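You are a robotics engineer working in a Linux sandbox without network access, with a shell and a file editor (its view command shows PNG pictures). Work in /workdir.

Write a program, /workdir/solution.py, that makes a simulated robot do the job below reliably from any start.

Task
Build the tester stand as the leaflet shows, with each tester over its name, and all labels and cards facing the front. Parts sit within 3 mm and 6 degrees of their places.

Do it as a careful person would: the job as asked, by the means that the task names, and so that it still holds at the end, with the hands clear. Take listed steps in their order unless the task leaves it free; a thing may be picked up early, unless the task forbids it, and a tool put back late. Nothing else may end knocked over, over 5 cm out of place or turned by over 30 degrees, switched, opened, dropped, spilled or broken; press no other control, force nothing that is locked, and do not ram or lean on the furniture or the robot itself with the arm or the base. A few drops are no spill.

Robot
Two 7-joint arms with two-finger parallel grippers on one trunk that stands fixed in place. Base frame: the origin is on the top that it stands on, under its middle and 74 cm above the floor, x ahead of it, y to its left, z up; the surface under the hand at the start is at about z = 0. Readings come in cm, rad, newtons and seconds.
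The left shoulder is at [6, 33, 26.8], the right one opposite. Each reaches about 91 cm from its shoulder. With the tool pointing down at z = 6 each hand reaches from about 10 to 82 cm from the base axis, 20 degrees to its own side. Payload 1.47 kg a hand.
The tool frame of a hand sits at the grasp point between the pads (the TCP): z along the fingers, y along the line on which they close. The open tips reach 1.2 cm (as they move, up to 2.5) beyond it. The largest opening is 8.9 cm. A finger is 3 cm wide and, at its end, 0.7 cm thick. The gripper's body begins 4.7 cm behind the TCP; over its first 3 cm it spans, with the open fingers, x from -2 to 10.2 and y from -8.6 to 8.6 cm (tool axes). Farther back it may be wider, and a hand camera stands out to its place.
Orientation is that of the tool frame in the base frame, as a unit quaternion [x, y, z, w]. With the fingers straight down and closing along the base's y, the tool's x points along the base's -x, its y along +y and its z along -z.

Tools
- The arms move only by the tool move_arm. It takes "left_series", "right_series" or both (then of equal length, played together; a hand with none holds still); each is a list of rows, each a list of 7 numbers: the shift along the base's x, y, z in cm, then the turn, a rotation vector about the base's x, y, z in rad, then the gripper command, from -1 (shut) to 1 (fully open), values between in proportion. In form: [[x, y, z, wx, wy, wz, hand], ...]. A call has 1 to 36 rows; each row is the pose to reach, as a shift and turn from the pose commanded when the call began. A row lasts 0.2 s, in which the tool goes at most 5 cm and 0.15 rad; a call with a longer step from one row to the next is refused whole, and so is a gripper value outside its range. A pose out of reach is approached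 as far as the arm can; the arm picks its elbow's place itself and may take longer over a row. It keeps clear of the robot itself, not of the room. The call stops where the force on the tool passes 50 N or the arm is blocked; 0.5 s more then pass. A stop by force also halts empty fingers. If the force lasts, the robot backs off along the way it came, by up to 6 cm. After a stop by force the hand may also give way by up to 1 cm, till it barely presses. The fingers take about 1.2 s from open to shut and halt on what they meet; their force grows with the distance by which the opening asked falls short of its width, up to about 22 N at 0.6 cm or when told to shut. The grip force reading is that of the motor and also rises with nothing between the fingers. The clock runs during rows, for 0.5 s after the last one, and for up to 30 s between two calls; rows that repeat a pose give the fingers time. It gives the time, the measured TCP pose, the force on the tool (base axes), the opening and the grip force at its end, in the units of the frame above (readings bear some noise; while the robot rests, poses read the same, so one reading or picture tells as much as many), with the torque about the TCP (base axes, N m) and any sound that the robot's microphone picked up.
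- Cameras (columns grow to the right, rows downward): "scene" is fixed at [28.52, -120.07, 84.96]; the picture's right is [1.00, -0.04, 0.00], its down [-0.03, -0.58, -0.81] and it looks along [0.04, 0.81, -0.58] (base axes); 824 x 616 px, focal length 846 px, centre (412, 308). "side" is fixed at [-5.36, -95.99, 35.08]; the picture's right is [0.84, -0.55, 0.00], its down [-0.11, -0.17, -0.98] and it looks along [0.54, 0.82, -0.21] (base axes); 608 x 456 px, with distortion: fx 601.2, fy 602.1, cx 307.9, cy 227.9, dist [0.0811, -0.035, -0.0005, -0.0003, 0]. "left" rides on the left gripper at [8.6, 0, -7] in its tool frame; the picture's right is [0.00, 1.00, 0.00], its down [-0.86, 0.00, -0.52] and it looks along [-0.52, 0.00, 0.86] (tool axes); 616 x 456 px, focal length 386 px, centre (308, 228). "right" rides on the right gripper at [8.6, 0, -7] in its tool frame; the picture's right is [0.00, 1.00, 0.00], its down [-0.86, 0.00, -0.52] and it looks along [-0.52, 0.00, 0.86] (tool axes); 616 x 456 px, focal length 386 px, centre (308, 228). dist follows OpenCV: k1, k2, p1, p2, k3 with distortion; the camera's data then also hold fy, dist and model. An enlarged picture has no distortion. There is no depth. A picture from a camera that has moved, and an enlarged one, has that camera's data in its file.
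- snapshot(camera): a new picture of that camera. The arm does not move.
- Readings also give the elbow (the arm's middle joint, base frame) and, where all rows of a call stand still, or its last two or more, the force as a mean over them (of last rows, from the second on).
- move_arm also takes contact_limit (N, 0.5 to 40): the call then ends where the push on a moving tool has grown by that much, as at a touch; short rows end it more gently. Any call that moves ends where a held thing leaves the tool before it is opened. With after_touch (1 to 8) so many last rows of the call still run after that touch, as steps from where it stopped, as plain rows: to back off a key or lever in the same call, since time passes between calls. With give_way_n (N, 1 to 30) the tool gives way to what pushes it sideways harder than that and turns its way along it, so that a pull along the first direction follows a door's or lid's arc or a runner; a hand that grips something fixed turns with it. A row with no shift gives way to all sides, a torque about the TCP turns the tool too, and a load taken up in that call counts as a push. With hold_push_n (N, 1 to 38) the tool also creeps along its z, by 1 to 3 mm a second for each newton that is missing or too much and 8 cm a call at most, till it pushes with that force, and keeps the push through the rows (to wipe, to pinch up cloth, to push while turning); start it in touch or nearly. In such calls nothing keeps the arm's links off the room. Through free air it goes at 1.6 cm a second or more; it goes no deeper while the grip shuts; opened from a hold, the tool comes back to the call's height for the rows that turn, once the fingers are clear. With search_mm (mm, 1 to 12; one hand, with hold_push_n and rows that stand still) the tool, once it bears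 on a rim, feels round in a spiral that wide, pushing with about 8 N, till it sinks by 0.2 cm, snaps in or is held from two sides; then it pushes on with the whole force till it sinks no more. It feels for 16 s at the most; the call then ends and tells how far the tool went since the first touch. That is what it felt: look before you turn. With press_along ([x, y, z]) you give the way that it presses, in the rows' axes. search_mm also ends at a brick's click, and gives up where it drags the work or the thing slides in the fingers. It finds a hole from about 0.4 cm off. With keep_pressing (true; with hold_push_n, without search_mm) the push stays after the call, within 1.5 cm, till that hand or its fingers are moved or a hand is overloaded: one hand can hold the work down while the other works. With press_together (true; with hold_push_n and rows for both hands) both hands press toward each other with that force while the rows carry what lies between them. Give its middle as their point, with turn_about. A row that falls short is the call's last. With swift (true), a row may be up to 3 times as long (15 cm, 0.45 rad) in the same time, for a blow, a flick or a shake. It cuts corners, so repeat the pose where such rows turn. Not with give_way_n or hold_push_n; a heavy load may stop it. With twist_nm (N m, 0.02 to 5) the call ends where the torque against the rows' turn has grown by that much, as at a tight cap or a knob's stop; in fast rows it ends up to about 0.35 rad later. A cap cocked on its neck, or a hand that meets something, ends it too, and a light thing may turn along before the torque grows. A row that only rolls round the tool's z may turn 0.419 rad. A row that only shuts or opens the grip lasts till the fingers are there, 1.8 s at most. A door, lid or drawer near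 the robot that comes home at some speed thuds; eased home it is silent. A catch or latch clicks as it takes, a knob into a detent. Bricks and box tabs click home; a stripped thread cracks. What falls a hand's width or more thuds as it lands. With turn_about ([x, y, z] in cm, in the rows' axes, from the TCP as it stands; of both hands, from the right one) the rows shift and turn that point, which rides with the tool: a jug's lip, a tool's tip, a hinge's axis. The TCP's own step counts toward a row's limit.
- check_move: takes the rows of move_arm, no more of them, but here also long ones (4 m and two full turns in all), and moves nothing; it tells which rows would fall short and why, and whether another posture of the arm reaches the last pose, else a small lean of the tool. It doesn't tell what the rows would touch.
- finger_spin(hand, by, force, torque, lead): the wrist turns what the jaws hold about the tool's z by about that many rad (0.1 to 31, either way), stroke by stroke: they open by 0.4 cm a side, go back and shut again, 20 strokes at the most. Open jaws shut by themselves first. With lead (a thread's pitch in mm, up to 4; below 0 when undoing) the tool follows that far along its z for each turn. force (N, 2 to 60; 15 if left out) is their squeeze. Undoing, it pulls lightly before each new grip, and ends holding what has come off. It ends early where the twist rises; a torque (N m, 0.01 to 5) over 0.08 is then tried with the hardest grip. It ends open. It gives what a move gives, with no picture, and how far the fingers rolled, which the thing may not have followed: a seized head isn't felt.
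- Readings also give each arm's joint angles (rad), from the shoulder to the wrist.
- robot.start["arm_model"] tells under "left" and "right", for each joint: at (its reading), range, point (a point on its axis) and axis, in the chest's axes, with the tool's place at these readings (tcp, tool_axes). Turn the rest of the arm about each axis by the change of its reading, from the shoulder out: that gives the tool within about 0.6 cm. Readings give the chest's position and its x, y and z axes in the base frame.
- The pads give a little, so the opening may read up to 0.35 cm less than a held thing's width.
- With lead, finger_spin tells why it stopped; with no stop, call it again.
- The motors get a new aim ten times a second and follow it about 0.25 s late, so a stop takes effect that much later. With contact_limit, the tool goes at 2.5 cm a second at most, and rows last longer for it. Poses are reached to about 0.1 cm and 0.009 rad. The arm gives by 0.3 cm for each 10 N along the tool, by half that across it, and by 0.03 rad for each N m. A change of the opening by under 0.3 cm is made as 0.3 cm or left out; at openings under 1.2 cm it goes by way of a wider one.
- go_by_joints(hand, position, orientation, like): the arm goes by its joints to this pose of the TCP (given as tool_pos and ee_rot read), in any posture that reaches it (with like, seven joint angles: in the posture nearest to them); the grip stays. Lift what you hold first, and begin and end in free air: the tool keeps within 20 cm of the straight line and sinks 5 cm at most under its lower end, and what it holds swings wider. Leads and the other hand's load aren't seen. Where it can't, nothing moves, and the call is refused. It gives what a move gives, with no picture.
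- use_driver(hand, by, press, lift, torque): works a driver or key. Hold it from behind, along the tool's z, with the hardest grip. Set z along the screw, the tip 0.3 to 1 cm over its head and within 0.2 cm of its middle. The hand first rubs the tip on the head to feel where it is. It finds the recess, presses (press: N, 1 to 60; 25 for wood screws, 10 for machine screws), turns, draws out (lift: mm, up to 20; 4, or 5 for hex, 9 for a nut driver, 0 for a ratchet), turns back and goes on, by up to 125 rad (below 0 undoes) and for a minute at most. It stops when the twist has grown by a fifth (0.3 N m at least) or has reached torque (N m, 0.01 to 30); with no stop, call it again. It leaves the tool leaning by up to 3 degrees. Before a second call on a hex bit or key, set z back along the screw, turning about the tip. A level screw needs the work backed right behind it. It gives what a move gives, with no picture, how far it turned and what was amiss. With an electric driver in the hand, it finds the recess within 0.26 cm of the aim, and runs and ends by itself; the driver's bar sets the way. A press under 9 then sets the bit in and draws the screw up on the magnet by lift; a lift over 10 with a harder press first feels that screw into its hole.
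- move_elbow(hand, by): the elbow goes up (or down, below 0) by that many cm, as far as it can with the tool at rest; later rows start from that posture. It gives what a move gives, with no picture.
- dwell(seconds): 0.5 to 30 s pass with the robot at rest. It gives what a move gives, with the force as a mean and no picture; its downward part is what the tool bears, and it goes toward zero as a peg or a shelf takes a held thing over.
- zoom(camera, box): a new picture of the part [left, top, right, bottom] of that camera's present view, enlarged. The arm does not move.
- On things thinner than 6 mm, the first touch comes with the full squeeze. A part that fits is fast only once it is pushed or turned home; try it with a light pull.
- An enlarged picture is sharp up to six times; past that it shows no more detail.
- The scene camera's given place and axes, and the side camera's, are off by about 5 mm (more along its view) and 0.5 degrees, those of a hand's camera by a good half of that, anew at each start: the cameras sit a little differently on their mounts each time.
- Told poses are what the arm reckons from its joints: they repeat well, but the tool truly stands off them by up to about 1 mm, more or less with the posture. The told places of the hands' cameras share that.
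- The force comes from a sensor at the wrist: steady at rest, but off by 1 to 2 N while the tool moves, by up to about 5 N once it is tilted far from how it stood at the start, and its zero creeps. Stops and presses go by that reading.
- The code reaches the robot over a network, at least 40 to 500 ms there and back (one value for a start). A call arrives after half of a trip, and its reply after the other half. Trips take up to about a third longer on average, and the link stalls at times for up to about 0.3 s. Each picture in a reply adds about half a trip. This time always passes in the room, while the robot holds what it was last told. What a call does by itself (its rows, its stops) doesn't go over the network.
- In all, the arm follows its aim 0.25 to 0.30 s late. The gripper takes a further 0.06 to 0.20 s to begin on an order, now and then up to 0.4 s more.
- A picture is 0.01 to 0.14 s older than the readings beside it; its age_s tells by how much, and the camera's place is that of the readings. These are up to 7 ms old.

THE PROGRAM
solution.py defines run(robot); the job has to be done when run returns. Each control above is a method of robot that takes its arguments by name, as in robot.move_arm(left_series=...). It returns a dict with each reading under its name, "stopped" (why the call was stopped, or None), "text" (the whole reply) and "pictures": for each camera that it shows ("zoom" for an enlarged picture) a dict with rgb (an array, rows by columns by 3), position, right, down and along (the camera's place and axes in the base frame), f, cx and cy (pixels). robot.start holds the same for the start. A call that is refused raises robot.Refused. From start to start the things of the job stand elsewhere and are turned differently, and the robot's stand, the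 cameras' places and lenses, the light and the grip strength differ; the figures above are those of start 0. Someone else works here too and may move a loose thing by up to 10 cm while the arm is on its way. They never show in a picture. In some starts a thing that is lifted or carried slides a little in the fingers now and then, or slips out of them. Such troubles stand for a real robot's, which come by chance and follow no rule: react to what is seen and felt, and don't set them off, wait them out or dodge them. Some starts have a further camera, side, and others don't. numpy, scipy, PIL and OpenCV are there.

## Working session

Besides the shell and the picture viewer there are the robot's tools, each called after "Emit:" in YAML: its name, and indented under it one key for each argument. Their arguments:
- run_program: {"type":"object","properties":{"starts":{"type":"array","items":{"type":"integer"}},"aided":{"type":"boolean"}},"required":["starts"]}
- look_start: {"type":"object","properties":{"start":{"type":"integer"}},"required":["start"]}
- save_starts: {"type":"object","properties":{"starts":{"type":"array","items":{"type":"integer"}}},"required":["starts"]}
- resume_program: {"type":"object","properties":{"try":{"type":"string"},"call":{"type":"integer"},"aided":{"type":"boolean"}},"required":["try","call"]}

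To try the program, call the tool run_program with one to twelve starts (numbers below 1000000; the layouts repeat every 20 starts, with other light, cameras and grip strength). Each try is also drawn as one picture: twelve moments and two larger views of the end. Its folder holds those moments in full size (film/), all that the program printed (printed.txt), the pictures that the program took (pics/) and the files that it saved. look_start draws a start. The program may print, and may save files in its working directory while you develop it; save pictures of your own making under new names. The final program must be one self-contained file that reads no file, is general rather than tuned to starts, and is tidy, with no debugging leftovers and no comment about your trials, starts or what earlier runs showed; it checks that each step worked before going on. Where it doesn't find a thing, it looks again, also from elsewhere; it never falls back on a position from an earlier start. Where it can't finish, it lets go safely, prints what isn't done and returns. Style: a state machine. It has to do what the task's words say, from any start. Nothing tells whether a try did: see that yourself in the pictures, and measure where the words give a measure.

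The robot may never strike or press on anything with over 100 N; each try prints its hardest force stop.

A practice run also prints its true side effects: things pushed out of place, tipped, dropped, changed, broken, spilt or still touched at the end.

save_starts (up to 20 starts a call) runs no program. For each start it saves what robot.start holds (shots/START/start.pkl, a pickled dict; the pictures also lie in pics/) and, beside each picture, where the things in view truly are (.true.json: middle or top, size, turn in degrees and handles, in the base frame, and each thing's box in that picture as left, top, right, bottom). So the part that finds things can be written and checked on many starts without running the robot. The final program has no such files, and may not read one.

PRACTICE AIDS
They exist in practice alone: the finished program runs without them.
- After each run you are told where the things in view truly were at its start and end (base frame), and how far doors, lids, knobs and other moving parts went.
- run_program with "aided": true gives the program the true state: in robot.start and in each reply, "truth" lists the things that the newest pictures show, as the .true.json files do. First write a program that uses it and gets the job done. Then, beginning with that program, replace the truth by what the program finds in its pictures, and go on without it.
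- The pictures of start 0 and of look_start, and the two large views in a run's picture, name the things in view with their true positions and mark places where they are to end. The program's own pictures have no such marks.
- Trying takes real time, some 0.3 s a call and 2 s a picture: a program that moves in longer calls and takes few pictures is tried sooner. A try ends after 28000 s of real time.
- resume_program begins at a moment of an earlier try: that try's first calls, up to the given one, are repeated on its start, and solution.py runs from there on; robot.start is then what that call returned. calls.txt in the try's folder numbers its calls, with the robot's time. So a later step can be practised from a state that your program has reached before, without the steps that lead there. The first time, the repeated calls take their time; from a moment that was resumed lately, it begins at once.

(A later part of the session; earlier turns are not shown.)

```bash
cd /workdir && cat src/a_geometry.py src/b_shapes.py
```

```text
import collections
import contextlib
import functools
import itertools
from dataclasses import dataclass

import cv2
import numpy as np
from scipy.spatial.transform import Rotation

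EX, EY, EZ = np.eye(3)
AXES = (EZ, -EZ, EX, -EX, EY, -EY)


# ---------------------------------------------------------------- rigid motions
# A pose is a 4 x 4 matrix in cm; angles are in degrees unless named otherwise.

def pose(at=(0, 0, 0), turn=None):
    T = np.eye(4)
    T[:3, 3] = at
    if turn is not None:
        T[:3, :3] = turn
    return T


def shift(x=0.0, y=0.0, z=0.0):
    return pose((x, y, z))


def spin(axis, degrees):
    return pose(turn=Rotation.from_rotvec(np.radians(degrees) * np.asarray(axis, float)).as_matrix())


def twist(x):
    """The pose for a shift and a rotation vector (rad)."""
    return pose(x[:3], Rotation.from_rotvec(x[3:]).as_matrix())


def inverse(T):
    return pose(-T[:3, :3].T @ T[:3, 3], T[:3, :3].T)


def carry(T, points):
    return np.asarray(points, float) @ T[:3, :3].T + T[:3, 3]


def step_between(A, B):
    """Shift and rotation vector (rad), in base axes, that lead from pose A to pose B."""
    return np.r_[B[:3, 3] - A[:3, 3], Rotation.from_matrix(B[:3, :3] @ A[:3, :3].T).as_rotvec()]


def stepped(A, step):
    return pose(A[:3, 3] + step[:3], Rotation.from_rotvec(step[3:]).as_matrix() @ A[:3, :3])


def apart(A, B):
    """Distance and angle between two poses."""
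    step = step_between(A, B)
    return np.linalg.norm(step[:3]), np.degrees(np.linalg.norm(step[3:]))


def raised(T, dz):
    return shift(z=dz) @ T


def heading(T):
    return np.degrees(np.arctan2(T[1, 0], T[0, 0]))


def turned(T, point, degrees):
    """A pose turned about the vertical through a point."""
    return pose(point) @ spin(EZ, degrees) @ pose(-np.asarray(point)) @ T


def uppermost(T):
    """The direction, along one of a pose's own axes, that points up most nearly."""
    return max(AXES, key=lambda axis: axis @ T[2, :3])


def tilt(T):
    return np.degrees(np.arccos(np.clip(T[2, 2], -1, 1)))


def turn_onto(a, b):
    """The least turn that takes one direction to another."""
    return pose(turn=Rotation.align_vectors([b], [a])[0].as_matrix())


def levelled(T, z):
    return pose((T[0, 3], T[1, 3], z)) @ spin(EZ, heading(T))


def unit(v):
    return v / np.maximum(np.linalg.norm(v, axis=-1, keepdims=True), 1e-9)


def dot(a, b):
    return np.sum(a * b, axis=-1)


# ---------------------------------------------------------------- shapes
# A shape's frame lies in the middle of its foot: x to the right as seen from the front,
# y to the back, z up.

EDGE_PITCH = 0.25


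def oval(a, b, power, angles):
    c, s = np.cos(angles), np.sin(angles)
    r = (np.abs(c) ** power + np.abs(s) ** power) ** (-1 / power)
    return np.stack([a * r * c, b * r * s], axis=-1)


def box_span(start, ray, low, high):
    """Where the lines start + t * ray enter and leave a box."""
    ray = np.where(np.abs(ray) < 1e-9, 1e-9, ray)
    t0, t1 = (low - start) / ray, (high - start) / ray
    return np.minimum(t0, t1).max(axis=-1), np.maximum(t0, t1).min(axis=-1)


def box_distance(points, low, high):
    beyond = np.maximum(low - points, points - high)
    return np.linalg.norm(np.maximum(beyond, 0), axis=-1) + np.minimum(beyond.max(axis=-1), 0)


def box_corners(low, high):
    return np.array(list(itertools.product(*zip(low, high))))


def box_skin(low, high, pitch):
    """Points on the faces of a box."""
    lines = [np.linspace(a, b, int(np.ceil(abs(b - a) / pitch)) + 1) for a, b in zip(low, high)]
    grid = np.stack(np.meshgrid(*lines, indexing="ij"), axis=-1)
    outer = np.ones(grid.shape[:3], bool)
    outer[1:-1, 1:-1, 1:-1] = False
    return grid[outer]


class Blocks:
    """A shape made of boxes with rounded edges and of holes with chamfered mouths."""

    def __init__(self):
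        self.boxes = []
        self.edges = np.zeros((0, 15))

    def add_edge(self, points, tangent, normal_a, normal_b, radius=0.0, weight=1.0, detail=0.0):
        """An edge between two faces. One of a hole has a detail: the width it takes to tell it."""
        columns = [np.broadcast_to(v, points.shape) for v in (points, tangent, normal_a, normal_b)]
        extras = np.broadcast_to([radius, weight, detail], (len(points), 3))
        self.edges = np.vstack([self.edges, np.hstack(columns + [extras])])

    def add_line(self, a, b, normal_a, normal_b, radius=0.0, weight=1.0, detail=0.0):
        length = np.linalg.norm(b - a)
        count = max(2, int(length / EDGE_PITCH + 0.5))
        trim = min(0.3 * length, 0.08 + radius)
        along = np.linspace(trim, length - trim, count)[:, None]
        self.add_edge(a + along * unit(b - a), unit(b - a), normal_a, normal_b, radius, weight, detail)

    def add_box(self, size, at=(0, 0, 0), radius=0.0, weight=1.0, foot_weight=0.3):
        half = np.array(size) / 2
        middle = np.array(at) + EZ * half[2]
        self.boxes.append((middle - half, middle + half))
        axes = np.eye(3)
        for i, j, k in ((0, 1, 2), (1, 0, 2), (2, 0, 1)):
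            for sj, sk in itertools.product((-1, 1), repeat=2):
                centre = middle + sj * half[j] * axes[j] + sk * half[k] * axes[k]
                share = foot_weight if k == 2 and sk < 0 else 1.0
                self.add_line(centre - half[i] * axes[i], centre + half[i] * axes[i],
                              sj * axes[j], sk * axes[k], radius, weight * share)
        return self

    def add_square_hole(self, at, size, chamfer):
        half = np.array(size) / 2
        for (i, out), side in itertools.product(((0, EX), (1, EY)), (-1, 1)):
            along, slope = np.cross(EZ, out), unit(EZ - side * out)
            for grow, depth, other, detail in ((chamfer, 0, EZ, chamfer), (0, chamfer, -side * out, 1.0)):
                centre = np.array(at) + side * out * (half[i] + grow) - EZ * depth
                reach = along * (half[1 - i] + grow)
                self.add_line(centre - reach, centre + reach, slope, other, detail=detail)
        return self

    def add_oval_hole(self, at, size, power, chamfer):
        angles = np.linspace(0, 2 * np.pi, 48, endpoint=False)
        ring = np.c_[oval(size[0] / 2, size[1] / 2, power, angles), np.zeros(len(angles))]
        tangent = unit(np.roll(ring, -1, 0) - np.roll(ring, 1, 0))
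        out = np.cross(tangent, EZ)
        self.add_edge(ring + at + chamfer * out, tangent, unit(EZ - out), EZ, detail=chamfer)
        self.add_edge(ring + at - chamfer * EZ, tangent, unit(EZ - out), -out, detail=1.0)
        return self

    @property
    def bounds(self):
        return np.min([b[0] for b in self.boxes], 0), np.max([b[1] for b in self.boxes], 0)

    def contour(self, eye, focal):
        """Points of the edges seen from the eye, the direction across each, and their weights."""
        points, tangent, a, b = (self.edges[:, i:i + 3] for i in (0, 3, 6, 9))
        radius, weight, detail = self.edges[:, 12:13], self.edges[:, 13], self.edges[:, 14]
        ray = unit(eye - points)
        sees_a, sees_b = dot(a, ray) > 0, dot(b, ray) > 0
        across = unit(np.cross(ray, tangent))
        across *= np.where(dot(across, a + b) < 0, -1, 1)[:, None]
        inner = sees_a & sees_b
        points = points + radius * (np.where(inner[:, None], unit(a + b), across) - a - b)
        weight = weight * np.where(inner & (radius[:, 0] > 0), 0.3, 1.0) * np.sqrt(1 - dot(ray, tangent) ** 2)
        keep = (sees_a | sees_b) & (np.abs(dot(ray, tangent)) < 0.985)
        resolved = detail * focal > 3 * np.linalg.norm(eye - points, axis=1)
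        hidden = self.hides(points, eye, -0.02 - 0.3 * radius.max())
        keep &= np.where(detail > 0, (resolved | ~inner) & (ray[:, 2] > 0.1), ~hidden)
        return points[keep], across[keep], weight[keep]

    def hides(self, points, eye, margin):
        hidden = np.zeros(len(points), bool)
        for low, high in self.boxes:
            enter, leave = box_span(points, eye - points, low - margin, high + margin)
            hidden |= (enter < leave) & (leave > 0) & (enter < 1)
        return hidden

    def distance(self, points):
        return np.min([box_distance(points, low, high) for low, high in self.boxes], axis=0)

    def hull(self):
        return np.vstack([box_skin(low, high, 1.0) for low, high in self.boxes])

    def surface(self, eye):
        """Points that lie well within the shape's outline."""
        low, high = self.boxes[0]
        return low + (high - low) * np.array(list(itertools.product((0.12, 0.37, 0.63, 0.88), (0.15, 0.85), (0.55, 0.85))))

    def face_depth(self, x, z):
        return np.full_like(x, self.bounds[1][1])


class Sheet(Blocks):
    """A thin box, of which one face is seen at a time."""

    def surface(self, eye):
        half_width, half_depth, height = self.bounds[1]
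        return np.array([(x * half_width, np.sign(eye[1]) * half_depth, z * height)
                         for x, z in itertools.product((-0.8, -0.4, 0, 0.4, 0.8), (0.45, 0.7))])


class Bottle:
    """A shape with oval sections, given as rows of height, half width and half depth."""

    def __init__(self, sections, power, cap_from, cap_power):
        self.sections = np.array(sections, float)
        self.power, self.cap_from, self.cap_power = power, cap_from, cap_power
        top = self.sections[-1, 0]
        corner = np.array([*self.sections[:, 1:].max(axis=0), top])
        self.bounds = corner * [-1, -1, 0], corner
        self.boxes = [self.bounds]
        run = np.r_[0, np.cumsum(np.linalg.norm(np.diff(self.sections, axis=0), axis=1))]
        stops = np.linspace(0, run[-1], int(top / 0.1))
        z, a, b = (np.interp(stops, run, column)[:, None] for column in self.sections.T)
        angles = np.linspace(0, 2 * np.pi, 64, endpoint=False)
        rings = oval(a, b, self.power_at(z), angles)
        self.skin = np.dstack([rings, np.broadcast_to(z, rings.shape[:2])])
        around = np.roll(self.skin, -1, 1) - np.roll(self.skin, 1, 1)
        self.normals = unit(np.cross(around, np.gradient(self.skin, axis=0)))
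        self.normals[0], self.normals[-1] = -EZ, EZ
        a, b = self.half_widths(cap_from)
        self.seam = np.c_[oval(a, b, self.power_at(cap_from), angles[::2]), np.full(32, cap_from)]

    def power_at(self, z):
        return np.interp(z, [self.cap_from - 1, self.cap_from], [self.power, self.cap_power])

    def half_widths(self, z):
        return (np.interp(z, self.sections[:, 0], self.sections[:, i]) for i in (1, 2))

    def contour(self, eye, focal):
        facing = dot(self.normals, unit(eye - self.skin))
        points, across, weights = [], [], []
        for axis, weight in ((0, 0.7), (1, 0.4)):
            ahead = [np.roll(v, -1, axis) for v in (facing, self.skin, self.normals)]
            turns = facing * ahead[0] < 0
            turns[-1] &= axis == 1
            share = (facing[turns] / (facing[turns] - ahead[0][turns]))[:, None]
            points.append(self.skin[turns] * (1 - share) + ahead[1][turns] * share)
            across.append(unit(self.normals[turns] * (1 - share) + ahead[2][turns] * share))
            weights.append(np.full(len(share), weight))
        tangent, ray = unit(np.roll(self.seam, -1, 0) - np.roll(self.seam, 1, 0)), unit(eye - self.seam)
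        front = dot(np.cross(tangent, EZ), ray) > 0.15
        points.append(self.seam[front])
        across.append(unit(np.cross(ray, tangent))[front])
        weights.append(np.ones(front.sum()))
        points, across, weights = (np.concatenate(v) for v in (points, across, weights))
        keep = ~self.hides(points, eye, -0.05)
        return points[keep], across[keep], weights[keep]

    def hides(self, points, eye, margin):
        low, high = self.bounds
        enter, leave = box_span(points, eye - points, low - margin, high + margin)
        enter = np.maximum(enter, 0)
        hidden = enter < leave
        t = np.linspace(enter[hidden], leave[hidden], 24)[..., None]
        x, y, z = np.moveaxis(points[hidden] + t * (eye - points[hidden]), -1, 0)
        a, b = (np.maximum(w + margin, 1e-3) for w in self.half_widths(z))
        power = self.power_at(z)
        hidden[hidden] = (np.abs(x / a) ** power + np.abs(y / b) ** power < 1).any(axis=0)
        return hidden

    def distance(self, points):
        x, y, z = np.moveaxis(points, -1, 0)
        a, b = self.half_widths(np.clip(z, 0.3, self.bounds[1][2] - 0.3))
        power = self.power_at(z)
        level = np.maximum((np.abs(x / a) ** power + np.abs(y / b) ** power) ** (1 / power), 1e-6)
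        beyond = np.stack([0.9 * np.hypot(x, y) * (1 - 1 / level), np.maximum(-z, z - self.bounds[1][2])])
        return np.linalg.norm(np.maximum(beyond, 0), axis=0) + np.minimum(beyond.max(axis=0), 0)

    def hull(self):
        return np.vstack([self.skin[:-1:8, ::4].reshape(-1, 3), self.skin[-1, ::4]])

    def surface(self, eye):
        points, normals = (v[4::6, ::5].reshape(-1, 3) for v in (self.skin, self.normals))
        points = points[dot(normals, unit(eye - points)) > 0.35]
        return points[~self.hides(points, eye, -0.05)]

    def face_depth(self, x, z):
        a, b = self.half_widths(z)
        return b * np.maximum(1 - np.abs(x / a) ** self.power, 0) ** (1 / self.power)


OPEN = 8.9
WRIST = 24.7
CAMERA_BOXES = [((3.5, -0.6, -12.8), (8.2, 0.6, -9.0)), ((8.4, -1.2, -7.1), (9.9, 1.2, -6.5)),
                ((7.5, -1.2, -7.8), (10.3, 1.2, -7.1)), ((7.5, -1.2, -9.9), (10.7, 1.2, -7.8))]


def finger_tip(width):
    """How far the finger tips reach beyond the TCP at an opening."""
    return np.sqrt(5.5 ** 2 - (width / 2 - 0.82) ** 2) - 3.0


@functools.lru_cache(maxsize=None)
def gripper_boxes(width):
    """The gripper as boxes in its tool frame, the two fingers first."""
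    tip, half = finger_tip(width), width / 2
    boxes = [((-1.5, half, tip - 4.1), (1.5, half + 0.65, tip)),
             ((-0.8, half, tip - 4.1), (0.8, half + 1.3, tip - 0.8)),
             ((-1.4, half, -4.8), (1.4, half + 1.6, tip - 4.1))]
    joint, elbow = np.array([0, half + 1.2, tip - 4.6]), np.array([0, 4.55 + 0.42 * width, tip - 6.7 - 0.17 * width])
    for a, b in ((joint, elbow), (elbow, np.array([0, 4.0, -8.5]))):
        boxes += [(middle - (0.75, 0.55, 0.55), middle + (0.75, 0.55, 0.55)) for middle in np.linspace(a, b, 6)]
    boxes = [box for low, high in boxes
             for box in ((low, high), ((low[0], -high[1], low[2]), (high[0], -low[1], high[2])))]
    boxes += [((-2.0, -5.1, -8.2), (3.0, 5.1, -4.7)), ((-2.6, -3.5, -8.2), (3.3, 3.5, -6.5)),
              ((-2.8, -5.1, -15.0), (3.2, 5.1, -8.2)), ((-3.7, -3.7, -26.0), (3.7, 3.7, -8.2)),
              ((-5.5, -1.7, -11.9), (-3.2, 1.7, -8.2)), *CAMERA_BOXES]
    return [(np.array(low), np.array(high)) for low, high in boxes]


@functools.lru_cache(maxsize=None)
def gripper_skin(width, pitch=0.7):
    return np.vstack([box_skin(low, high, pitch) for low, high in gripper_boxes(width)])


def wrist_skin():
    """Points around all that the wrist's side joint may take up, whichever way it is turned."""
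    ring = oval(12.5, 12.5, 2, np.arange(24) * np.pi / 12)
    return np.vstack([np.c_[ring * share, np.full(24, z - WRIST)] for share, z in ((1, -3), (1, 3), (0.7, 5))])


class Arm:
    """The links of an arm, as a string of balls through the given points."""

    RADIUS = 7.0

    def __init__(self, joints):
        self.balls = np.vstack([np.linspace(a, b, 8) for a, b in itertools.pairwise(joints)])

    def hides(self, points, eye, margin):
        rays, balls = points - eye, self.balls - eye
        along = np.clip(balls @ rays.T / dot(rays, rays), 0, 1)
        return (np.linalg.norm(balls[:, None] - along[..., None] * rays, axis=-1) < self.RADIUS + margin).any(axis=0)


def gripper_shape(width, with_camera):
    shape = Blocks()
    shape.boxes = gripper_boxes(round(width, 1))[:None if with_camera else -len(CAMERA_BOXES)]
    return shape
```

```bash
cd /workdir && cat src/d_fit.py src/e_parts.py
```

```text
# ---------------------------------------------------------------- fitting shapes to pictures

class Placed:
    """Anything whose pose T can be estimated: a thing, a camera's mount or an arm's error."""

    def __init__(self, T=None, shape=None):
        self.T = np.eye(4) if T is None else T
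        self.shape = shape

    def hides(self, points, eye, margin):
        back = inverse(self.T)
        return self.shape.hides(carry(back, points), carry(back, eye), margin)


class Mount(Placed):
    """How a camera truly sits on its hand and, once it is calibrated, how it renders white."""

    def __init__(self):
        super().__init__()
        self.white = None


class View:
    """One picture, the pose of its camera and the parts of the robot that may hide things."""

    def __init__(self, picture, side, mount=None, error=None, limbs=()):
        self.rgb, self.side = np.asarray(picture["rgb"], np.float32), side
        self.f, self.centre = picture["f"], np.array([picture["cx"], picture["cy"]]) - 0.5
        self.size = np.array(self.rgb.shape[1::-1])
        axes = np.column_stack([picture[key] for key in ("right", "down", "along")])
        self.told = pose(picture["position"], Rotation.from_matrix(axes).as_matrix())
        self.mount, self.error, self.limbs = mount or Mount(), error or Placed(), list(limbs)
        self.blurs = {}

    @property
    def camera(self):
        return self.error.T @ self.told @ self.mount.T

    @property
    def eye(self):
        return self.camera[:3, 3]

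    def project(self, points):
        """Pixels and depths of points in the base frame."""
        local = carry(inverse(self.camera), points)
        depth = np.maximum(local[..., 2], 1e-3)
        return self.centre + self.f * local[..., :2] / depth[..., None], depth

    def rays(self, pixels):
        flat = (np.asarray(pixels, float) - self.centre) / self.f
        return np.concatenate([flat, np.ones_like(flat[..., :1])], axis=-1) @ self.camera[:3, :3].T

    def within(self, pixels, border=0.0):
        return np.all((pixels >= border) & (pixels <= self.size - 1 - border), axis=-1)

    def blurred(self, sigma):
        sigma = 0.7 * 2 ** max(0, round(np.log2(sigma / 0.7)))
        if sigma not in self.blurs:
            self.blurs[sigma] = cv2.GaussianBlur(self.rgb, (0, 0), sigma)
        return self.blurs[sigma]

    def slope(self, points):
        """How the pixels of points change with their places: n x 2 x 3."""
        pixels, depth = self.project(points)
        axes = self.camera[:3, :3].T
        return (self.f * axes[:2] - (pixels - self.centre)[..., None] * axes[2]) / depth[:, None, None]


def sample(image, pixels):
    flat = np.asarray(pixels, np.float32).reshape(-1, 2)
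    padded = np.zeros((len(flat) // 1024 + 1, 1024, 2), np.float32)
    padded.reshape(-1, 2)[:len(flat)] = flat
    values = cv2.remap(image, padded, None, cv2.INTER_LINEAR, borderMode=cv2.BORDER_REPLICATE)
    return values.reshape(-1, *image.shape[2:])[:len(flat)].reshape(pixels.shape[:-1] + image.shape[2:])


class EdgeMatch:
    """The edges that a picture shows near the contour of a thing, up to reach (cm) away."""

    TAPS, PEAKS = 29, 4

    def __init__(self, view, thing, reach, others):
        self.view, self.thing = view, thing
        eye = view.eye
        local, across, weight = thing.shape.contour(carry(inverse(thing.T), eye), view.f)
        points = carry(thing.T, local)
        pixels, depth = view.project(points)
        keep = view.within(pixels, 4) & (depth > 3)
        for other in view.limbs + [other for other in others if other is not thing]:
            keep[keep] = ~other.hides(points[keep], eye, 0.06)
        self.local, self.weight, self.pixels, self.whole = local[keep], weight[keep], pixels[keep], weight.sum()
        self.scale = view.f / depth[keep]
        if len(self.local):
            self.normal = unit((across[keep] @ thing.T[:3, :3].T @ view.camera[:3, :3])[:, :2])
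            self.find_peaks(reach)

    def find_peaks(self, reach):
        half = self.TAPS // 2
        self.span = np.maximum(reach * self.scale, 2.0)
        step = np.maximum(self.span / (half - 2), 0.5)
        sideways = self.normal[:, ::-1] * [1, -1] * np.maximum(0.04 * self.scale, 0.7)[:, None]
        offsets = np.arange(-half, half + 1) * step[:, None]
        line = self.pixels[:, None] + offsets[..., None] * self.normal[:, None]
        image = self.view.blurred(0.7 * np.median(step))
        profile = np.mean([sample(image, line + k * sideways[:, None]) for k in range(-2, 3)], axis=0)
        change = np.linalg.norm(profile[:, 2:] - profile[:, :-2], axis=-1) / np.minimum(step, 1)[:, None]
        change /= np.sqrt(np.maximum(profile[:, 1:-1].mean(axis=-1), 30) / 130)
        before, middle, after = change[:, :-2], change[:, 1:-1], change[:, 2:]
        peak = (middle > before) & (middle >= after) & self.view.within(line[:, 2:-2], 1)
        best = np.argsort(-middle * peak, axis=1)[:, :self.PEAKS]
        before, middle, after, peak, offsets = (np.take_along_axis(v, best, 1) for v in (
            before, middle, after, peak, offsets[:, 2:-2]))
        bend = np.minimum(before - 2 * middle + after, -1e-6)
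        self.found = offsets + step[:, None] * np.clip(0.5 * (before - after) / bend, -0.5, 0.5)
        floor = np.maximum(7.0, 0.25 * middle[:, :1])
        self.belief = peak * middle ** 3 / (middle ** 3 + floor ** 3)

    def gaps(self, width):
        """For each point, the way (px) to its likely edge and the trust in that edge."""
        points = carry(self.thing.T, self.local)
        way = self.found - dot(self.view.project(points)[0] - self.pixels, self.normal)[:, None]
        odds = self.belief * np.exp(-0.5 * (way / width[:, None]) ** 2)
        total = odds.sum(axis=1)
        return points, dot(odds, way) / np.maximum(total, 1e-9), total / (total + 0.15)


def fit(views, things, free, reaches=(0.6, 0.3, 0.15, 0.1), others=()):
    """Adjusts the poses in free till the things' contours lie on the pictures' edges.

    free maps each pose holder to its likely error (3 shifts in cm, 3 turns in degrees), in its
    own frame or, given as a pair, in another frame. Returns the remaining errors likewise.
    """
    holders = list(free)
    frames = [free[h][1] if isinstance(free[h], tuple) and len(free[h]) == 2 else h.T for h in holders]
    spreads = [free[h][0] if isinstance(free[h], tuple) and len(free[h]) == 2 else free[h] for h in holders]
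    units = np.tile([1, 1, 1] + [np.pi / 180] * 3, len(holders))
    prior = np.diag((np.maximum(np.concatenate(spreads), 1e-4) * units) ** -2.0)
    starts = [inverse(frame) @ holder.T for frame, holder in zip(frames, holders)]
    x, normal = np.zeros(len(prior)), prior
    for reach in reaches:
        matches = [EdgeMatch(view, thing, reach, [*things, *others]) for view in views for thing in things]
        for share in (0.6, 0.45, 0.3, 0.22, 0.22):
            normal, pull = prior.copy(), -prior @ x
            for match in matches:
                if not len(match.local):
                    continue
                view, width = match.view, np.maximum(share * match.span, 0.7)
                points, way, trust = match.gaps(width)
                slope = np.einsum("ni,nij->nj", match.normal, view.slope(points))
                rows = np.zeros((len(points), len(x)))
                for holder, sign, outer in ((match.thing, 1, np.eye(4)), (view.error, -1, np.eye(4)),
                                            (view.mount, -1, view.error.T @ view.told)):
                    if holder in free:
                        i = 6 * holders.index(holder)
                        frame = outer @ frames[i // 6] @ pose(x[i:i + 3])
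                        rows[:, i:i + 3] = sign * slope @ frame[:3, :3]
                        rows[:, i + 3:i + 6] = sign * np.cross(points - frame[:3, 3], slope) @ frame[:3, :3]
                weight = trust * match.weight / (1.0 + (0.03 * match.scale) ** 2 + width ** 2)
                normal += rows.T @ (rows * weight[:, None])
                pull += rows.T @ (way * weight)
            x += np.linalg.solve(normal, pull)
            for i, holder in enumerate(holders):
                holder.T = frames[i] @ twist(x[6 * i:6 * i + 6]) @ starts[i]
    errors = np.sqrt(np.diag(np.linalg.inv(normal))) / units
    return {holder: errors[6 * i:6 * i + 6] for i, holder in enumerate(holders)}


def tally(views, thing, others, slack=0.05):
    """How much of a thing's contour lies on edges, how much of it is visible and how much there is."""
    got = visible = whole = 0.0
    for view in views:
        match = EdgeMatch(view, thing, 3 * slack, others)
        whole += match.whole
        if len(match.local):
            close = np.abs(match.found) < np.maximum(slack * match.scale, 1.0)[:, None]
            got += match.weight @ np.minimum(1.5 * (match.belief * close).max(axis=1), 1)
            visible += match.weight.sum()
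    return got, visible, whole


def support(views, thing, others=(), slack=0.05, least=0.0):
    """The share of a thing's visible contour that lies on edges; the least share of it counts as visible."""
    got, visible, whole = tally(views, thing, others, slack)
    return got / max(visible, least * whole, 10.0)


def evidence(views, thing, others):
    """How much more of a thing's visible contour lies on edges than off them."""
    got, visible, _ = tally(views, thing, others)
    return 2 * got - visible


def is_clear(view, thing, others):
    """Whether a picture has a good part of a thing's place in sight."""
    _, visible, whole = tally([view], thing, others)
    return visible > 0.4 * whole


def best_fit(views, thing, tries, others, enough):
    """Fits a thing from each try (pose, likely error, reaches) till one is good enough. Returns the best support."""
    best, best_pose = 0.0, thing.T
    for thing.T, spread, reaches in tries:
        fit(views, [thing], {thing: spread}, reaches, others)
        score = support(views, thing, others)
        if score > best + 0.02:
            best, best_pose = score, thing.T
        if best > enough:
            break
    thing.T = best_pose
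    return best


# ---------------------------------------------------------------- the kit

STAND_TOP = 2.4
BACK_ROW, MIDDLE_ROW, FRONT_ROW = 4.23, -0.19, -4.4
SOCKET_X, POCKET_X = 9.18, 7.22
CHAMFER = 0.125
TOUCH_SPAN = 1.5
FINGERS_DOWN = pose(turn=[[0, -1, 0], [-1, 0, 0], [0, 0, -1]])

# Colours as shares of the stand's white.
SLATE, GOLD, YELLOW, PLUM = (0.32, 0.38, 0.44), (0.76, 0.61, 0.27), (0.75, 0.64, 0.17), (0.23, 0.11, 0.17)
WINE, BROWN, SKY, WHITE = (0.29, 0.13, 0.16), (0.5, 0.35, 0.24), (0.31, 0.4, 0.48), (0.72, 0.73, 0.74)
ORANGE, GREEN, PAPER, SHEEN = (0.53, 0.29, 0.17), (0.27, 0.37, 0.34), (0.64, 0.61, 0.55), (0.98, 1.02, 1.12)


@dataclass
class Grasp:
    """The tool's pose in a part's frame, the width between the pads and how much it is disliked.

    The fingers come down play cm wider than that, rolled aside by an angle that the part follows as they shut.
    """
    tool: np.ndarray
    width: float
    cost: float
    play: float = 1.8
    roll: float = 0.0

    @property
    def approach_opening(self):
        return round(min(self.width + self.play, OPEN), 1)

    @property
    def release_opening(self):
        return round(self.width + min(self.play, 1.0), 1)

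    def entry(self):
        pivot = shift(z=finger_tip(self.width) - 0.5)
        return self.tool @ pivot @ spin(EX, self.roll) @ inverse(pivot)

    def cramped(self):
        """Its variants for tight spots."""
        rolled = [(play, way * roll, rise) for way in (1, -1)
                  for play, roll, rise in ((1.2, 10, 0), (1.2, 10, 0.22), (1.8, 10, 0), (1.8, 20, 0))]
        return [Grasp(self.tool @ shift(z=-rise), self.width, self.cost + abs(roll) / 10 + 3 * rise, play, roll)
                for play, roll, rise in [(1.0, 0, 0), *rolled]]


class Touch(Grasp):
    """The two fingertips, width apart, set on a part's upper face to drag it."""


def grasps(widths, points, bite, leans):
    """Pinches at the given points, bite cm up the pads, leaning about the line on which they close.

    widths maps the hand's turn (0: its camera in front) to the part's width there and a cost.
    A point is an offset from the part's axis toward the camera, a height and a cost.
    """
    found = []
    for (turn, (width, cost)), (offset, height, extra), lean in itertools.product(widths.items(), points, leans):
        tool = spin(EZ, turn) @ shift(0, -offset, height) @ spin(EX, lean) @ FINGERS_DOWN @ shift(z=bite - finger_tip(width))
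        found.append(Grasp(tool, width, cost + extra + abs(lean) / 40))
    return found


def low_grasps(shape, widths, height):
    """Pinches for a part that lies on its side, with the fingers' ends just above the floor.

    The patch that the pads' lower corners then cover lies at the given height of the part.
    """
    found = []
    leans = [lean * way for lean in (45, 60, 90, 115, 135) for way in (1, -1)]
    for (turn, width), lean, gap in itertools.product(widths.items(), leans, (0.4, 0.6, 0.8)):
        below_axis = shape.bounds[1][1 if turn % 180 == 0 else 0] - gap
        cos, sin = np.cos(np.radians(lean)), abs(np.sin(np.radians(lean)))
        bite = (below_axis - 1.5 * abs(cos)) / sin
        patch = np.sqrt(2) * cos * (1.5 * sin - bite * abs(cos))
        if below_axis > 0.09:
            found += grasps({turn: width}, [(0, height - patch, 3 * gap)], bite, [lean])
    return found


def with_wide_entries(holds):
    """Adds pinches with the fingers wide apart, which can come down on a card that leans."""
    return holds + [Grasp(grasp.tool, grasp.width, grasp.cost + play / 4, play) for grasp in holds for play in (3.0, 4.5)]


def upended(height):
    """The turn that swaps a part's foot and top."""
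    return shift(z=height) @ spin(EX, 180)


def both_ways(width, depth, depth_cost):
    return {0: (width, 0), 180: (width, 0), 90: (depth, depth_cost), 270: (depth, depth_cost)}


class Thing(Placed):
    """Something in the room, with the latest pictures that showed it where it is now.

    colours maps each colour that it has to the range of heights at which it shows.
    """

    reversible = False

    def __init__(self, name, shape, T=None, colours=()):
        super().__init__(T, shape)
        self.name, self.known, self.views = name, False, []
        self.colours = colours if isinstance(colours, dict) else dict.fromkeys(colours, (-np.inf, np.inf))
        self.corners = box_corners(*shape.bounds)
        self.height, self.is_card = shape.bounds[1][2], bool(shape.bounds[1][1] < 0.25)

    def skin(self):
        return self.shape.hull()

    @property
    def fallen(self):
        return bool(tilt(self.T) > 20)

    def middle(self):
        return carry(self.T, EZ * self.height / 2)

    def edge_on(self, eye):
        """Whether it is a card that shows little but its edge from a place; so seen, it looks like a slot."""
< truncated lines 340-354 >
...  """A thing with a seat in the stand's frame, which it enters at the height of the mouth.

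    label gives the half width and the range of heights of the writing on its front, if it has one.
    It is let go drop above its seat. The low holds are for when it has fallen over;
    then it is easily taken for being turned by one of the lookalikes.
    """

    def __init__(self, name, shape, seat, mouth, holds, colours=(), label=None, drop=0.0, low_holds=(), lookalikes=()):
        super().__init__(name, shape, colours=colours)
        self.seat, self.depth, self.grasps = pose(seat), mouth - seat[2], holds
        self.label, self.drop, self.low_grasps, self.lookalikes = label, drop, list(low_holds), lookalikes
        self.stands_alone = not self.is_card
        self.on_stand = None

    @property
    def seated(self):
        return self.on_stand is not None

    def flanks(self):
        """The directions, in its frame, that can point up when it lies on its side."""
        return [EY, -EY] + [EX, -EX] * self.stands_alone

    def touches(self):
        """Ways to set the fingertips, one behind the other along the part, on the face that it turns up."""
        size, up = np.ptp(self.corners, axis=0), uppermost(self.T)
        along = max((axis for axis in np.eye(3) if not axis @ up), key=lambda axis: axis @ size)
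        for share, way, lean in itertools.product((0, -0.22, 0.22), (1, -1), (0, -20, 20, -40, 40)):
            point = EZ * self.height / 2 + share * size * along
            near = self.skin[np.abs((self.skin - point) @ along) < 1.7] - point
            face = pose(point + up * (near @ up).max(), np.column_stack([np.cross(way * along, -up), way * along, -up]))
            tip = shift(1.5 * np.sign(lean), 0, -finger_tip(TOUCH_SPAN))
            yield Touch(face @ spin(EY, lean) @ tip, TOUCH_SPAN, 2 * abs(share) + abs(lean) / 40, play=0.0)

    def label_points(self, face, count):
        """A grid on the front (face 1) or back (face -1), where the writing would be."""
        half_width, low, high = self.label
        x, z = np.meshgrid(np.linspace(-half_width, half_width, count), np.linspace(low, high, count))
        return np.stack([x, -face * self.shape.face_depth(x, z), z], axis=-1)


class Post(Part):
    """Both its ends are alike. It mirrors its surroundings, so it has a colour only when it lies under the lights."""

    reversible = True

    def paint(self, T, points):
        return [(SHEEN, np.ones(len(points), bool))] if 50 < tilt(T) < 130 else []


class Card(Part):
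    """Its front has the one colour given and its back is bare."""

    def paint(self, T, points):
        return [(colour, points[:, 1] < 0) for colour in self.colours] + [(PAPER, points[:, 1] > 0)]


def make_stand():
    shape = Blocks().add_box((22.4, 11.2, STAND_TOP), radius=0.13, foot_weight=0.1)
    for side in (-1, 1):
        shape.add_square_hole((side * SOCKET_X, BACK_ROW, STAND_TOP), (1.66, 1.46), CHAMFER)
    shape.add_square_hole((0, MIDDLE_ROW, STAND_TOP), (5.92, 4.52), CHAMFER)
    shape.add_square_hole((0, FRONT_ROW, STAND_TOP), (7.19, 0.29), CHAMFER)
    shape.add_oval_hole((-POCKET_X, MIDDLE_ROW, STAND_TOP), (4.08, 2.35), 2.68, CHAMFER)
    shape.add_oval_hole((POCKET_X, MIDDLE_ROW, STAND_TOP), (4.43, 2.67), 3.18, CHAMFER)
    return Thing("stand", shape)


def make_card_board():
    """The board with the holders, less the edges at its back, which the header card hides."""
    shape = Blocks().add_box((20, 17, 0.8), radius=0.15, foot_weight=0.1)
    for size, at in (((18.9, 1.76, 3.0), (0, 6.22)), ((8.2, 1.8, 1.3), (0, -5.8)),
                     ((2.8, 2.6, 2.1), (-6.5, -0.5)), ((2.8, 2.6, 2.1), (6.5, -0.5))):
        shape.add_box(size, (*at, 0.8), 0.12, weight=0.1 if size[0] > 10 else 0.3, foot_weight=0.1)
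    shape.edges = shape.edges[shape.edges[:, 1] < 4.5]
    return Thing("card board", shape, colours=[SLATE])


def make_tester_board():
    return Thing("tester board", Blocks().add_box((18, 17, 0.6), radius=0.15, foot_weight=0.1), colours=[SLATE])


def make_backdrop():
    """The space behind the work that the hands keep out of, for the sake of what stands there."""
    shape = Blocks()
    shape.boxes = [(np.array([x, -90, -1]), np.array([70, 90, z]))
                   for x, z in ((1.5, 7.2), (6, 11.8), (10, 15), (12.5, 19), (15.5, 23), (18.5, 27))]
    return Thing("backdrop", shape)


def make_basket():
    """The basket, with the edges of its front half, its lip and what lies in it."""
    shape = Blocks().add_box((29.7, 22.6, 7.0), (0, 11.3, 0), foot_weight=0.4)
    shape.edges = shape.edges[shape.edges[:, 1] < 12]
    shape.boxes += list(np.array([((-15.1, -0.35, 6), (15.1, 22.8, 7)), ((-12.5, 2.5, 0), (12.5, 20.5, 8.5))]))
    return Thing("basket", shape)


def make_leaflet():
    """The leaflet on its easel, in steps, with the edges round its lower half."""
    shape, (_, back, up) = Blocks(), spin(EX, -30)[:3, :3].T
    shape.boxes = [(np.array([-21, z * up[1] / up[2], 0]), np.array([21, 19.3, z + 1.5])) for z in np.arange(0, 26, 1.5)]
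    shape.add_line(-21 * EX + 0.3 * up, 21 * EX + 0.3 * up, -back, -up, detail=5.0)
    for side in (-EX, EX):
        shape.add_line(21 * side, 21 * side + 15 * up, -back, side, detail=5.0)
    return Thing("leaflet", shape)


def make_trunk():
    shape = Blocks().add_box((10.6, 10.6, 7.9)).add_box((19.4, 5.4, 2.2), (-2.4, 0, 7.9))
    for z in range(10, 40, 3):
        shape.add_box((6.0, 4.6, 3.0), (-0.5 * (z - 8), 0, z))
    return Thing("trunk", shape)


def make_post(name, side):
    shape = Blocks().add_box((0.56, 0.42, 10), weight=0.5, foot_weight=1)
    for flange in (-1, 1):
        shape.add_box((1.6, 0.49, 10), (0, flange * 0.455, 0), 0.08, foot_weight=1)
    widths = both_ways(1.6, 1.4, 0.3)
    holds = grasps(widths, [(0, 8.2, 0)], 1.7, (0, 15, -15, 30, -30, 45, -45, 60, -60))
    low_holds = [grasp for height in (5.0, 7.0, 8.8) for grasp in low_grasps(shape, widths, height)]
    return Post(name, shape, (side * SOCKET_X, BACK_ROW, 0.4), STAND_TOP, holds,
                low_holds=low_holds, lookalikes=[spin(EZ, 90)])


def make_header():
    shape = Sheet().add_box((17.6, 0.3, 17.0))
    shape.add_line(np.array([-8.8, -0.15, 0.5]), np.array([8.8, -0.15, 0.5]), -EY, -EY)
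    points = [(0, 15.0, 0), (0, 17.0, 1.5), (-4, 17.0, 2), (4, 17.0, 2)]
    holds = with_wide_entries(grasps({90: (0.3, 0), 270: (0.3, 0)}, points, 2.0, (0, -12, 12, -24)))
    return Card("header card", shape, (0, BACK_ROW, STAND_TOP), 10.6, holds, [PLUM], (6.0, 12.4, 16.2))


def make_ticket():
    shape = Sheet().add_box((7.0, 0.2, 3.8), foot_weight=1)
    holds = [grasp for x in (2.4, -2.4, 2.8, -2.8, 3.1, -3.1) for grasp in grasps(
        {90: (0.2, 0), 270: (0.2, 0)}, [(x, 3.3, x * x / 12)], 0.6, np.sign(x) * np.array([7, 10, 12, 15, 18, 22]))]
    return Card("price ticket", shape, (0, FRONT_ROW, 1.2), STAND_TOP, with_wide_entries(holds), [YELLOW],
                (2.6, 1.9, 3.4), 0.7)


def make_plinth():
    shape = Blocks().add_box((5.8, 4.4, 3.2), radius=0.16, foot_weight=0.7)
    shape.add_oval_hole((0, 0, 3.2), (4.13, 2.645), 2.7, CHAMFER)
    widths = both_ways(5.8, 4.4, 0)
    holds = grasps(widths, [(0, 2.3, 0), (0, 2.7, 0.3)], 0.9, (0, 11, 15, -15, 22, 30, -30, 45, -45))
    holds += grasps(widths, [(0.8, 2.7, 0.5)], 0.9, (7,))
    low_holds = grasps(widths, [(0, 1.6, 0)], 0.9, (90, -90)) + grasps(widths, [(0, 0.7, 0)], 0.9, (135, -135, 180))
    return Part("plinth", shape, (0, MIDDLE_ROW, 1.6), STAND_TOP, holds, [GOLD],
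                low_holds=low_holds, lookalikes=[upended(3.2)])


def make_tester(name, shape, body, cap, seat, mouth, hold_height):
    def widths(height):
        return both_ways(*np.round(2 * np.max(list(shape.half_widths(height + np.linspace(-1.4, 1.4, 9))), axis=1), 1), 0)

    leans = (0, 12, 15, -15, 20, 25, 30, -30, 35, -38, 45, -45, 60, -60)
    holds = grasps(widths(hold_height), [(0, hold_height, 0)], 1.7, leans)
    low_holds = [grasp for height in np.linspace(1.5, hold_height, 4) for grasp in low_grasps(shape, widths(height), height)]
    colours = {body: (0, shape.cap_from), cap: (shape.cap_from, np.inf)}
    label = (1.0, 0.3 * shape.bounds[1][2], 0.58 * shape.bounds[1][2])
    return Part(name, shape, seat, mouth, holds, colours, label, low_holds=low_holds)


NIGHT_LOTION = Bottle([(0, 1.77, 1.06), (0.12, 1.86, 1.14), (0.4, 1.93, 1.21), (1.5, 1.99, 1.24), (5.0, 2.02, 1.25),
                       (6.6, 2.0, 1.25), (7.4, 1.96, 1.23), (7.9, 1.87, 1.2), (8.25, 1.68, 1.19), (8.55, 1.33, 1.12),
                       (8.75, 1.07, 1.07), (10.45, 1.02, 1.02), (10.55, 1.0, 1.0), (10.6, 0.88, 0.88)], 2.62, 8.72, 2.0)
HAND_LOTION = Bottle([(0, 1.78, 0.91), (0.12, 1.88, 1.0), (0.4, 1.94, 1.07), (1.5, 1.96, 1.11), (3.0, 1.94, 1.09),
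                      (4.2, 1.85, 1.08), (5.4, 1.83, 1.06), (6.6, 1.85, 1.02), (7.4, 1.9, 1.0), (8.0, 1.94, 1.02),
                      (8.6, 1.79, 1.0), (9.2, 1.57, 0.97), (9.53, 1.35, 0.96), (9.65, 1.11, 0.8), (9.72, 0.44, 0.28)],
                     2.62, 7.88, 2.3)
FOOT_TALC = Bottle([(0, 1.88, 0.99), (0.12, 2.07, 1.18), (0.4, 2.16, 1.28), (1.3, 2.12, 1.28), (2.5, 2.06, 1.27),
                    (3.3, 1.93, 1.19), (4.1, 1.8, 1.14), (4.8, 1.71, 1.11), (5.4, 1.72, 1.1), (6.0, 1.93, 1.19),
                    (6.6, 2.05, 1.29), (8.27, 2.03, 1.29), (8.4, 1.95, 1.21), (8.47, 0.58, 0.43)], 2.84, 6.56, 2.23)


class Kit:
    """The things of the job; parts lists them in the order of the leaflet's steps."""

    def __init__(self):
        self.stand, self.card_board, self.tester_board = make_stand(), make_card_board(), make_tester_board()
        self.backdrop, self.trunk = make_backdrop(), make_trunk()
        self.scenery = {make_basket(): self.stand, make_leaflet(): self.tester_board}
        self.posts = [make_post("right post", 1), make_post("left post", -1)]
        self.header, self.plinth, self.ticket = make_header(), make_plinth(), make_ticket()
        self.testers = [
            make_tester("night lotion", NIGHT_LOTION, WINE, BROWN, (0, MIDDLE_ROW, 3.3), 4.8, 6.3),
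            make_tester("foot talc", FOOT_TALC, SKY, WHITE, (POCKET_X, MIDDLE_ROW, 0.9), STAND_TOP, 7.3),
            make_tester("hand lotion", HAND_LOTION, ORANGE, GREEN, (-POCKET_X, MIDDLE_ROW, 0.9), STAND_TOP, 7.6)]
        self.parts = [*self.posts, self.header, self.plinth, *self.testers, self.ticket]
        self.holders = {self.posts[0]: shift(6.5, -0.5, 0.8), self.posts[1]: shift(-6.5, -0.5, 0.8),
                        self.header: shift(0, 6.22, 0.8), self.ticket: shift(0, -5.8, 0.8)}

    def things(self, *but):
        return [thing for thing in (self.stand, self.card_board, self.tester_board, *self.parts)
                if thing.known and thing not in but]

    def back(self):
        """How far back the stand and the boards reach."""
        return max((carry(base.T, base.corners)[:, 0].max() for base in self.things(*self.parts)), default=38.0)

    def known_scenery(self):
        return [thing for thing in self.scenery if thing.known]

    def obstacles(self, *but):
        """What the hands keep clear of; the backdrop recedes once all the scenery in it is known."""
        scenery = self.known_scenery()
        self.backdrop.T = shift(self.back() + 12 * (len(scenery) == len(self.scenery)))
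        return self.things(*but) + scenery + [self.backdrop, self.trunk]

    def home(self, part):
        return self.card_board if part in self.holders else self.tester_board

    def likely_place(self, thing):
        if thing in self.scenery:
            return np.array([self.back() + 2, 1.2 * self.scenery[thing].T[1, 3], 0])
        if isinstance(thing, Part) and self.home(thing).known:
            return self.home(thing).middle()
        board = self.home(thing) if isinstance(thing, Part) else thing
        return np.array([27.0, {self.stand: 0, self.card_board: 26, self.tester_board: -24}[board], 0])

    def floor(self, thing, places):
        """The heights of the tops that a thing would rest on with its middle over the places."""
        heights = np.zeros(np.shape(places)[:-1])
        for base in self.things(*self.parts) if isinstance(thing, Part) else ():
            top = base.shape.boxes[0][1]
            heights = np.where(np.all(np.abs(carry(inverse(base.T), places)[..., :2]) < top[:2], axis=-1), top[2], heights)
        return heights

    def set_on_floor(self, thing, T):
        """A pose moved up or down till the thing rests on the top below its middle."""
        return raised(T, self.floor(thing, carry(T, EZ * thing.height / 2)) - carry(T, thing.skin)[:, 2].min())

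    def laid_flat(self, thing, T):
        """The pose nearest to a given one at which a thing rests on a face."""
        about = pose(carry(T, EZ * thing.height / 2))
        return self.set_on_floor(thing, about @ turn_onto(T[:3, :3] @ uppermost(T), EZ) @ inverse(about) @ T)

    def has_room(self, thing):
        """Whether a pose is possible, in that a fallen thing or a loose card does not reach deep into another thing."""
        loose = thing.fallen or thing.is_card and all(apart(T, thing.T)[0] > 1.5 for T in self.sockets(thing))
        skin = carry(thing.T, thing.skin)
        return not loose or all(other.shape.distance(carry(inverse(other.T), skin)).min() > -0.4
                                for other in self.things(thing))

    def sockets(self, part):
        """The poses that a holder or the stand would give a part."""
        kin = [part] + [post for post in self.posts if part in self.posts and post is not part]
        return ([self.card_board.T @ self.holders[p] for p in kin if p in self.holders and self.card_board.known]
                + [self.stand.T @ p.seat for p in kin if p in self.parts and self.stand.known])

    def seats(self, part):
        seat = self.stand.T @ part.seat
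        return [seat] if part.label else [seat, seat @ spin(EZ, 180)]

    def mates(self, part):
        """The parts that take a part up."""
        return {self.header: self.posts, self.testers[0]: [self.plinth]}.get(part, [])

    def seat_line(self, part, like):
        """The seat of a part, the same way round as a given pose, under the mouth as that really is."""
        seat = self.stand.T @ part.seat
        mates = [mate for mate in self.mates(part) if mate.seated]
        if mates:
            tops = np.array([carry(mate.T, EZ * mate.height) for mate in mates])
            seat[:2, 3] = tops.mean(axis=0)[:2]
            if len(tops) == 2:
                across = carry(inverse(seat), tops[0]) - carry(inverse(seat), tops[1])
                seat = seat @ spin(EZ, np.degrees(np.arctan(across[1] / across[0])))
        return seat if seat[:3, 0] @ like[:3, 0] > 0 else seat @ spin(EZ, 180)

    def follow_stand(self):
        for part in self.parts:
            if part.seated:
                part.T = self.stand.T @ part.on_stand
```

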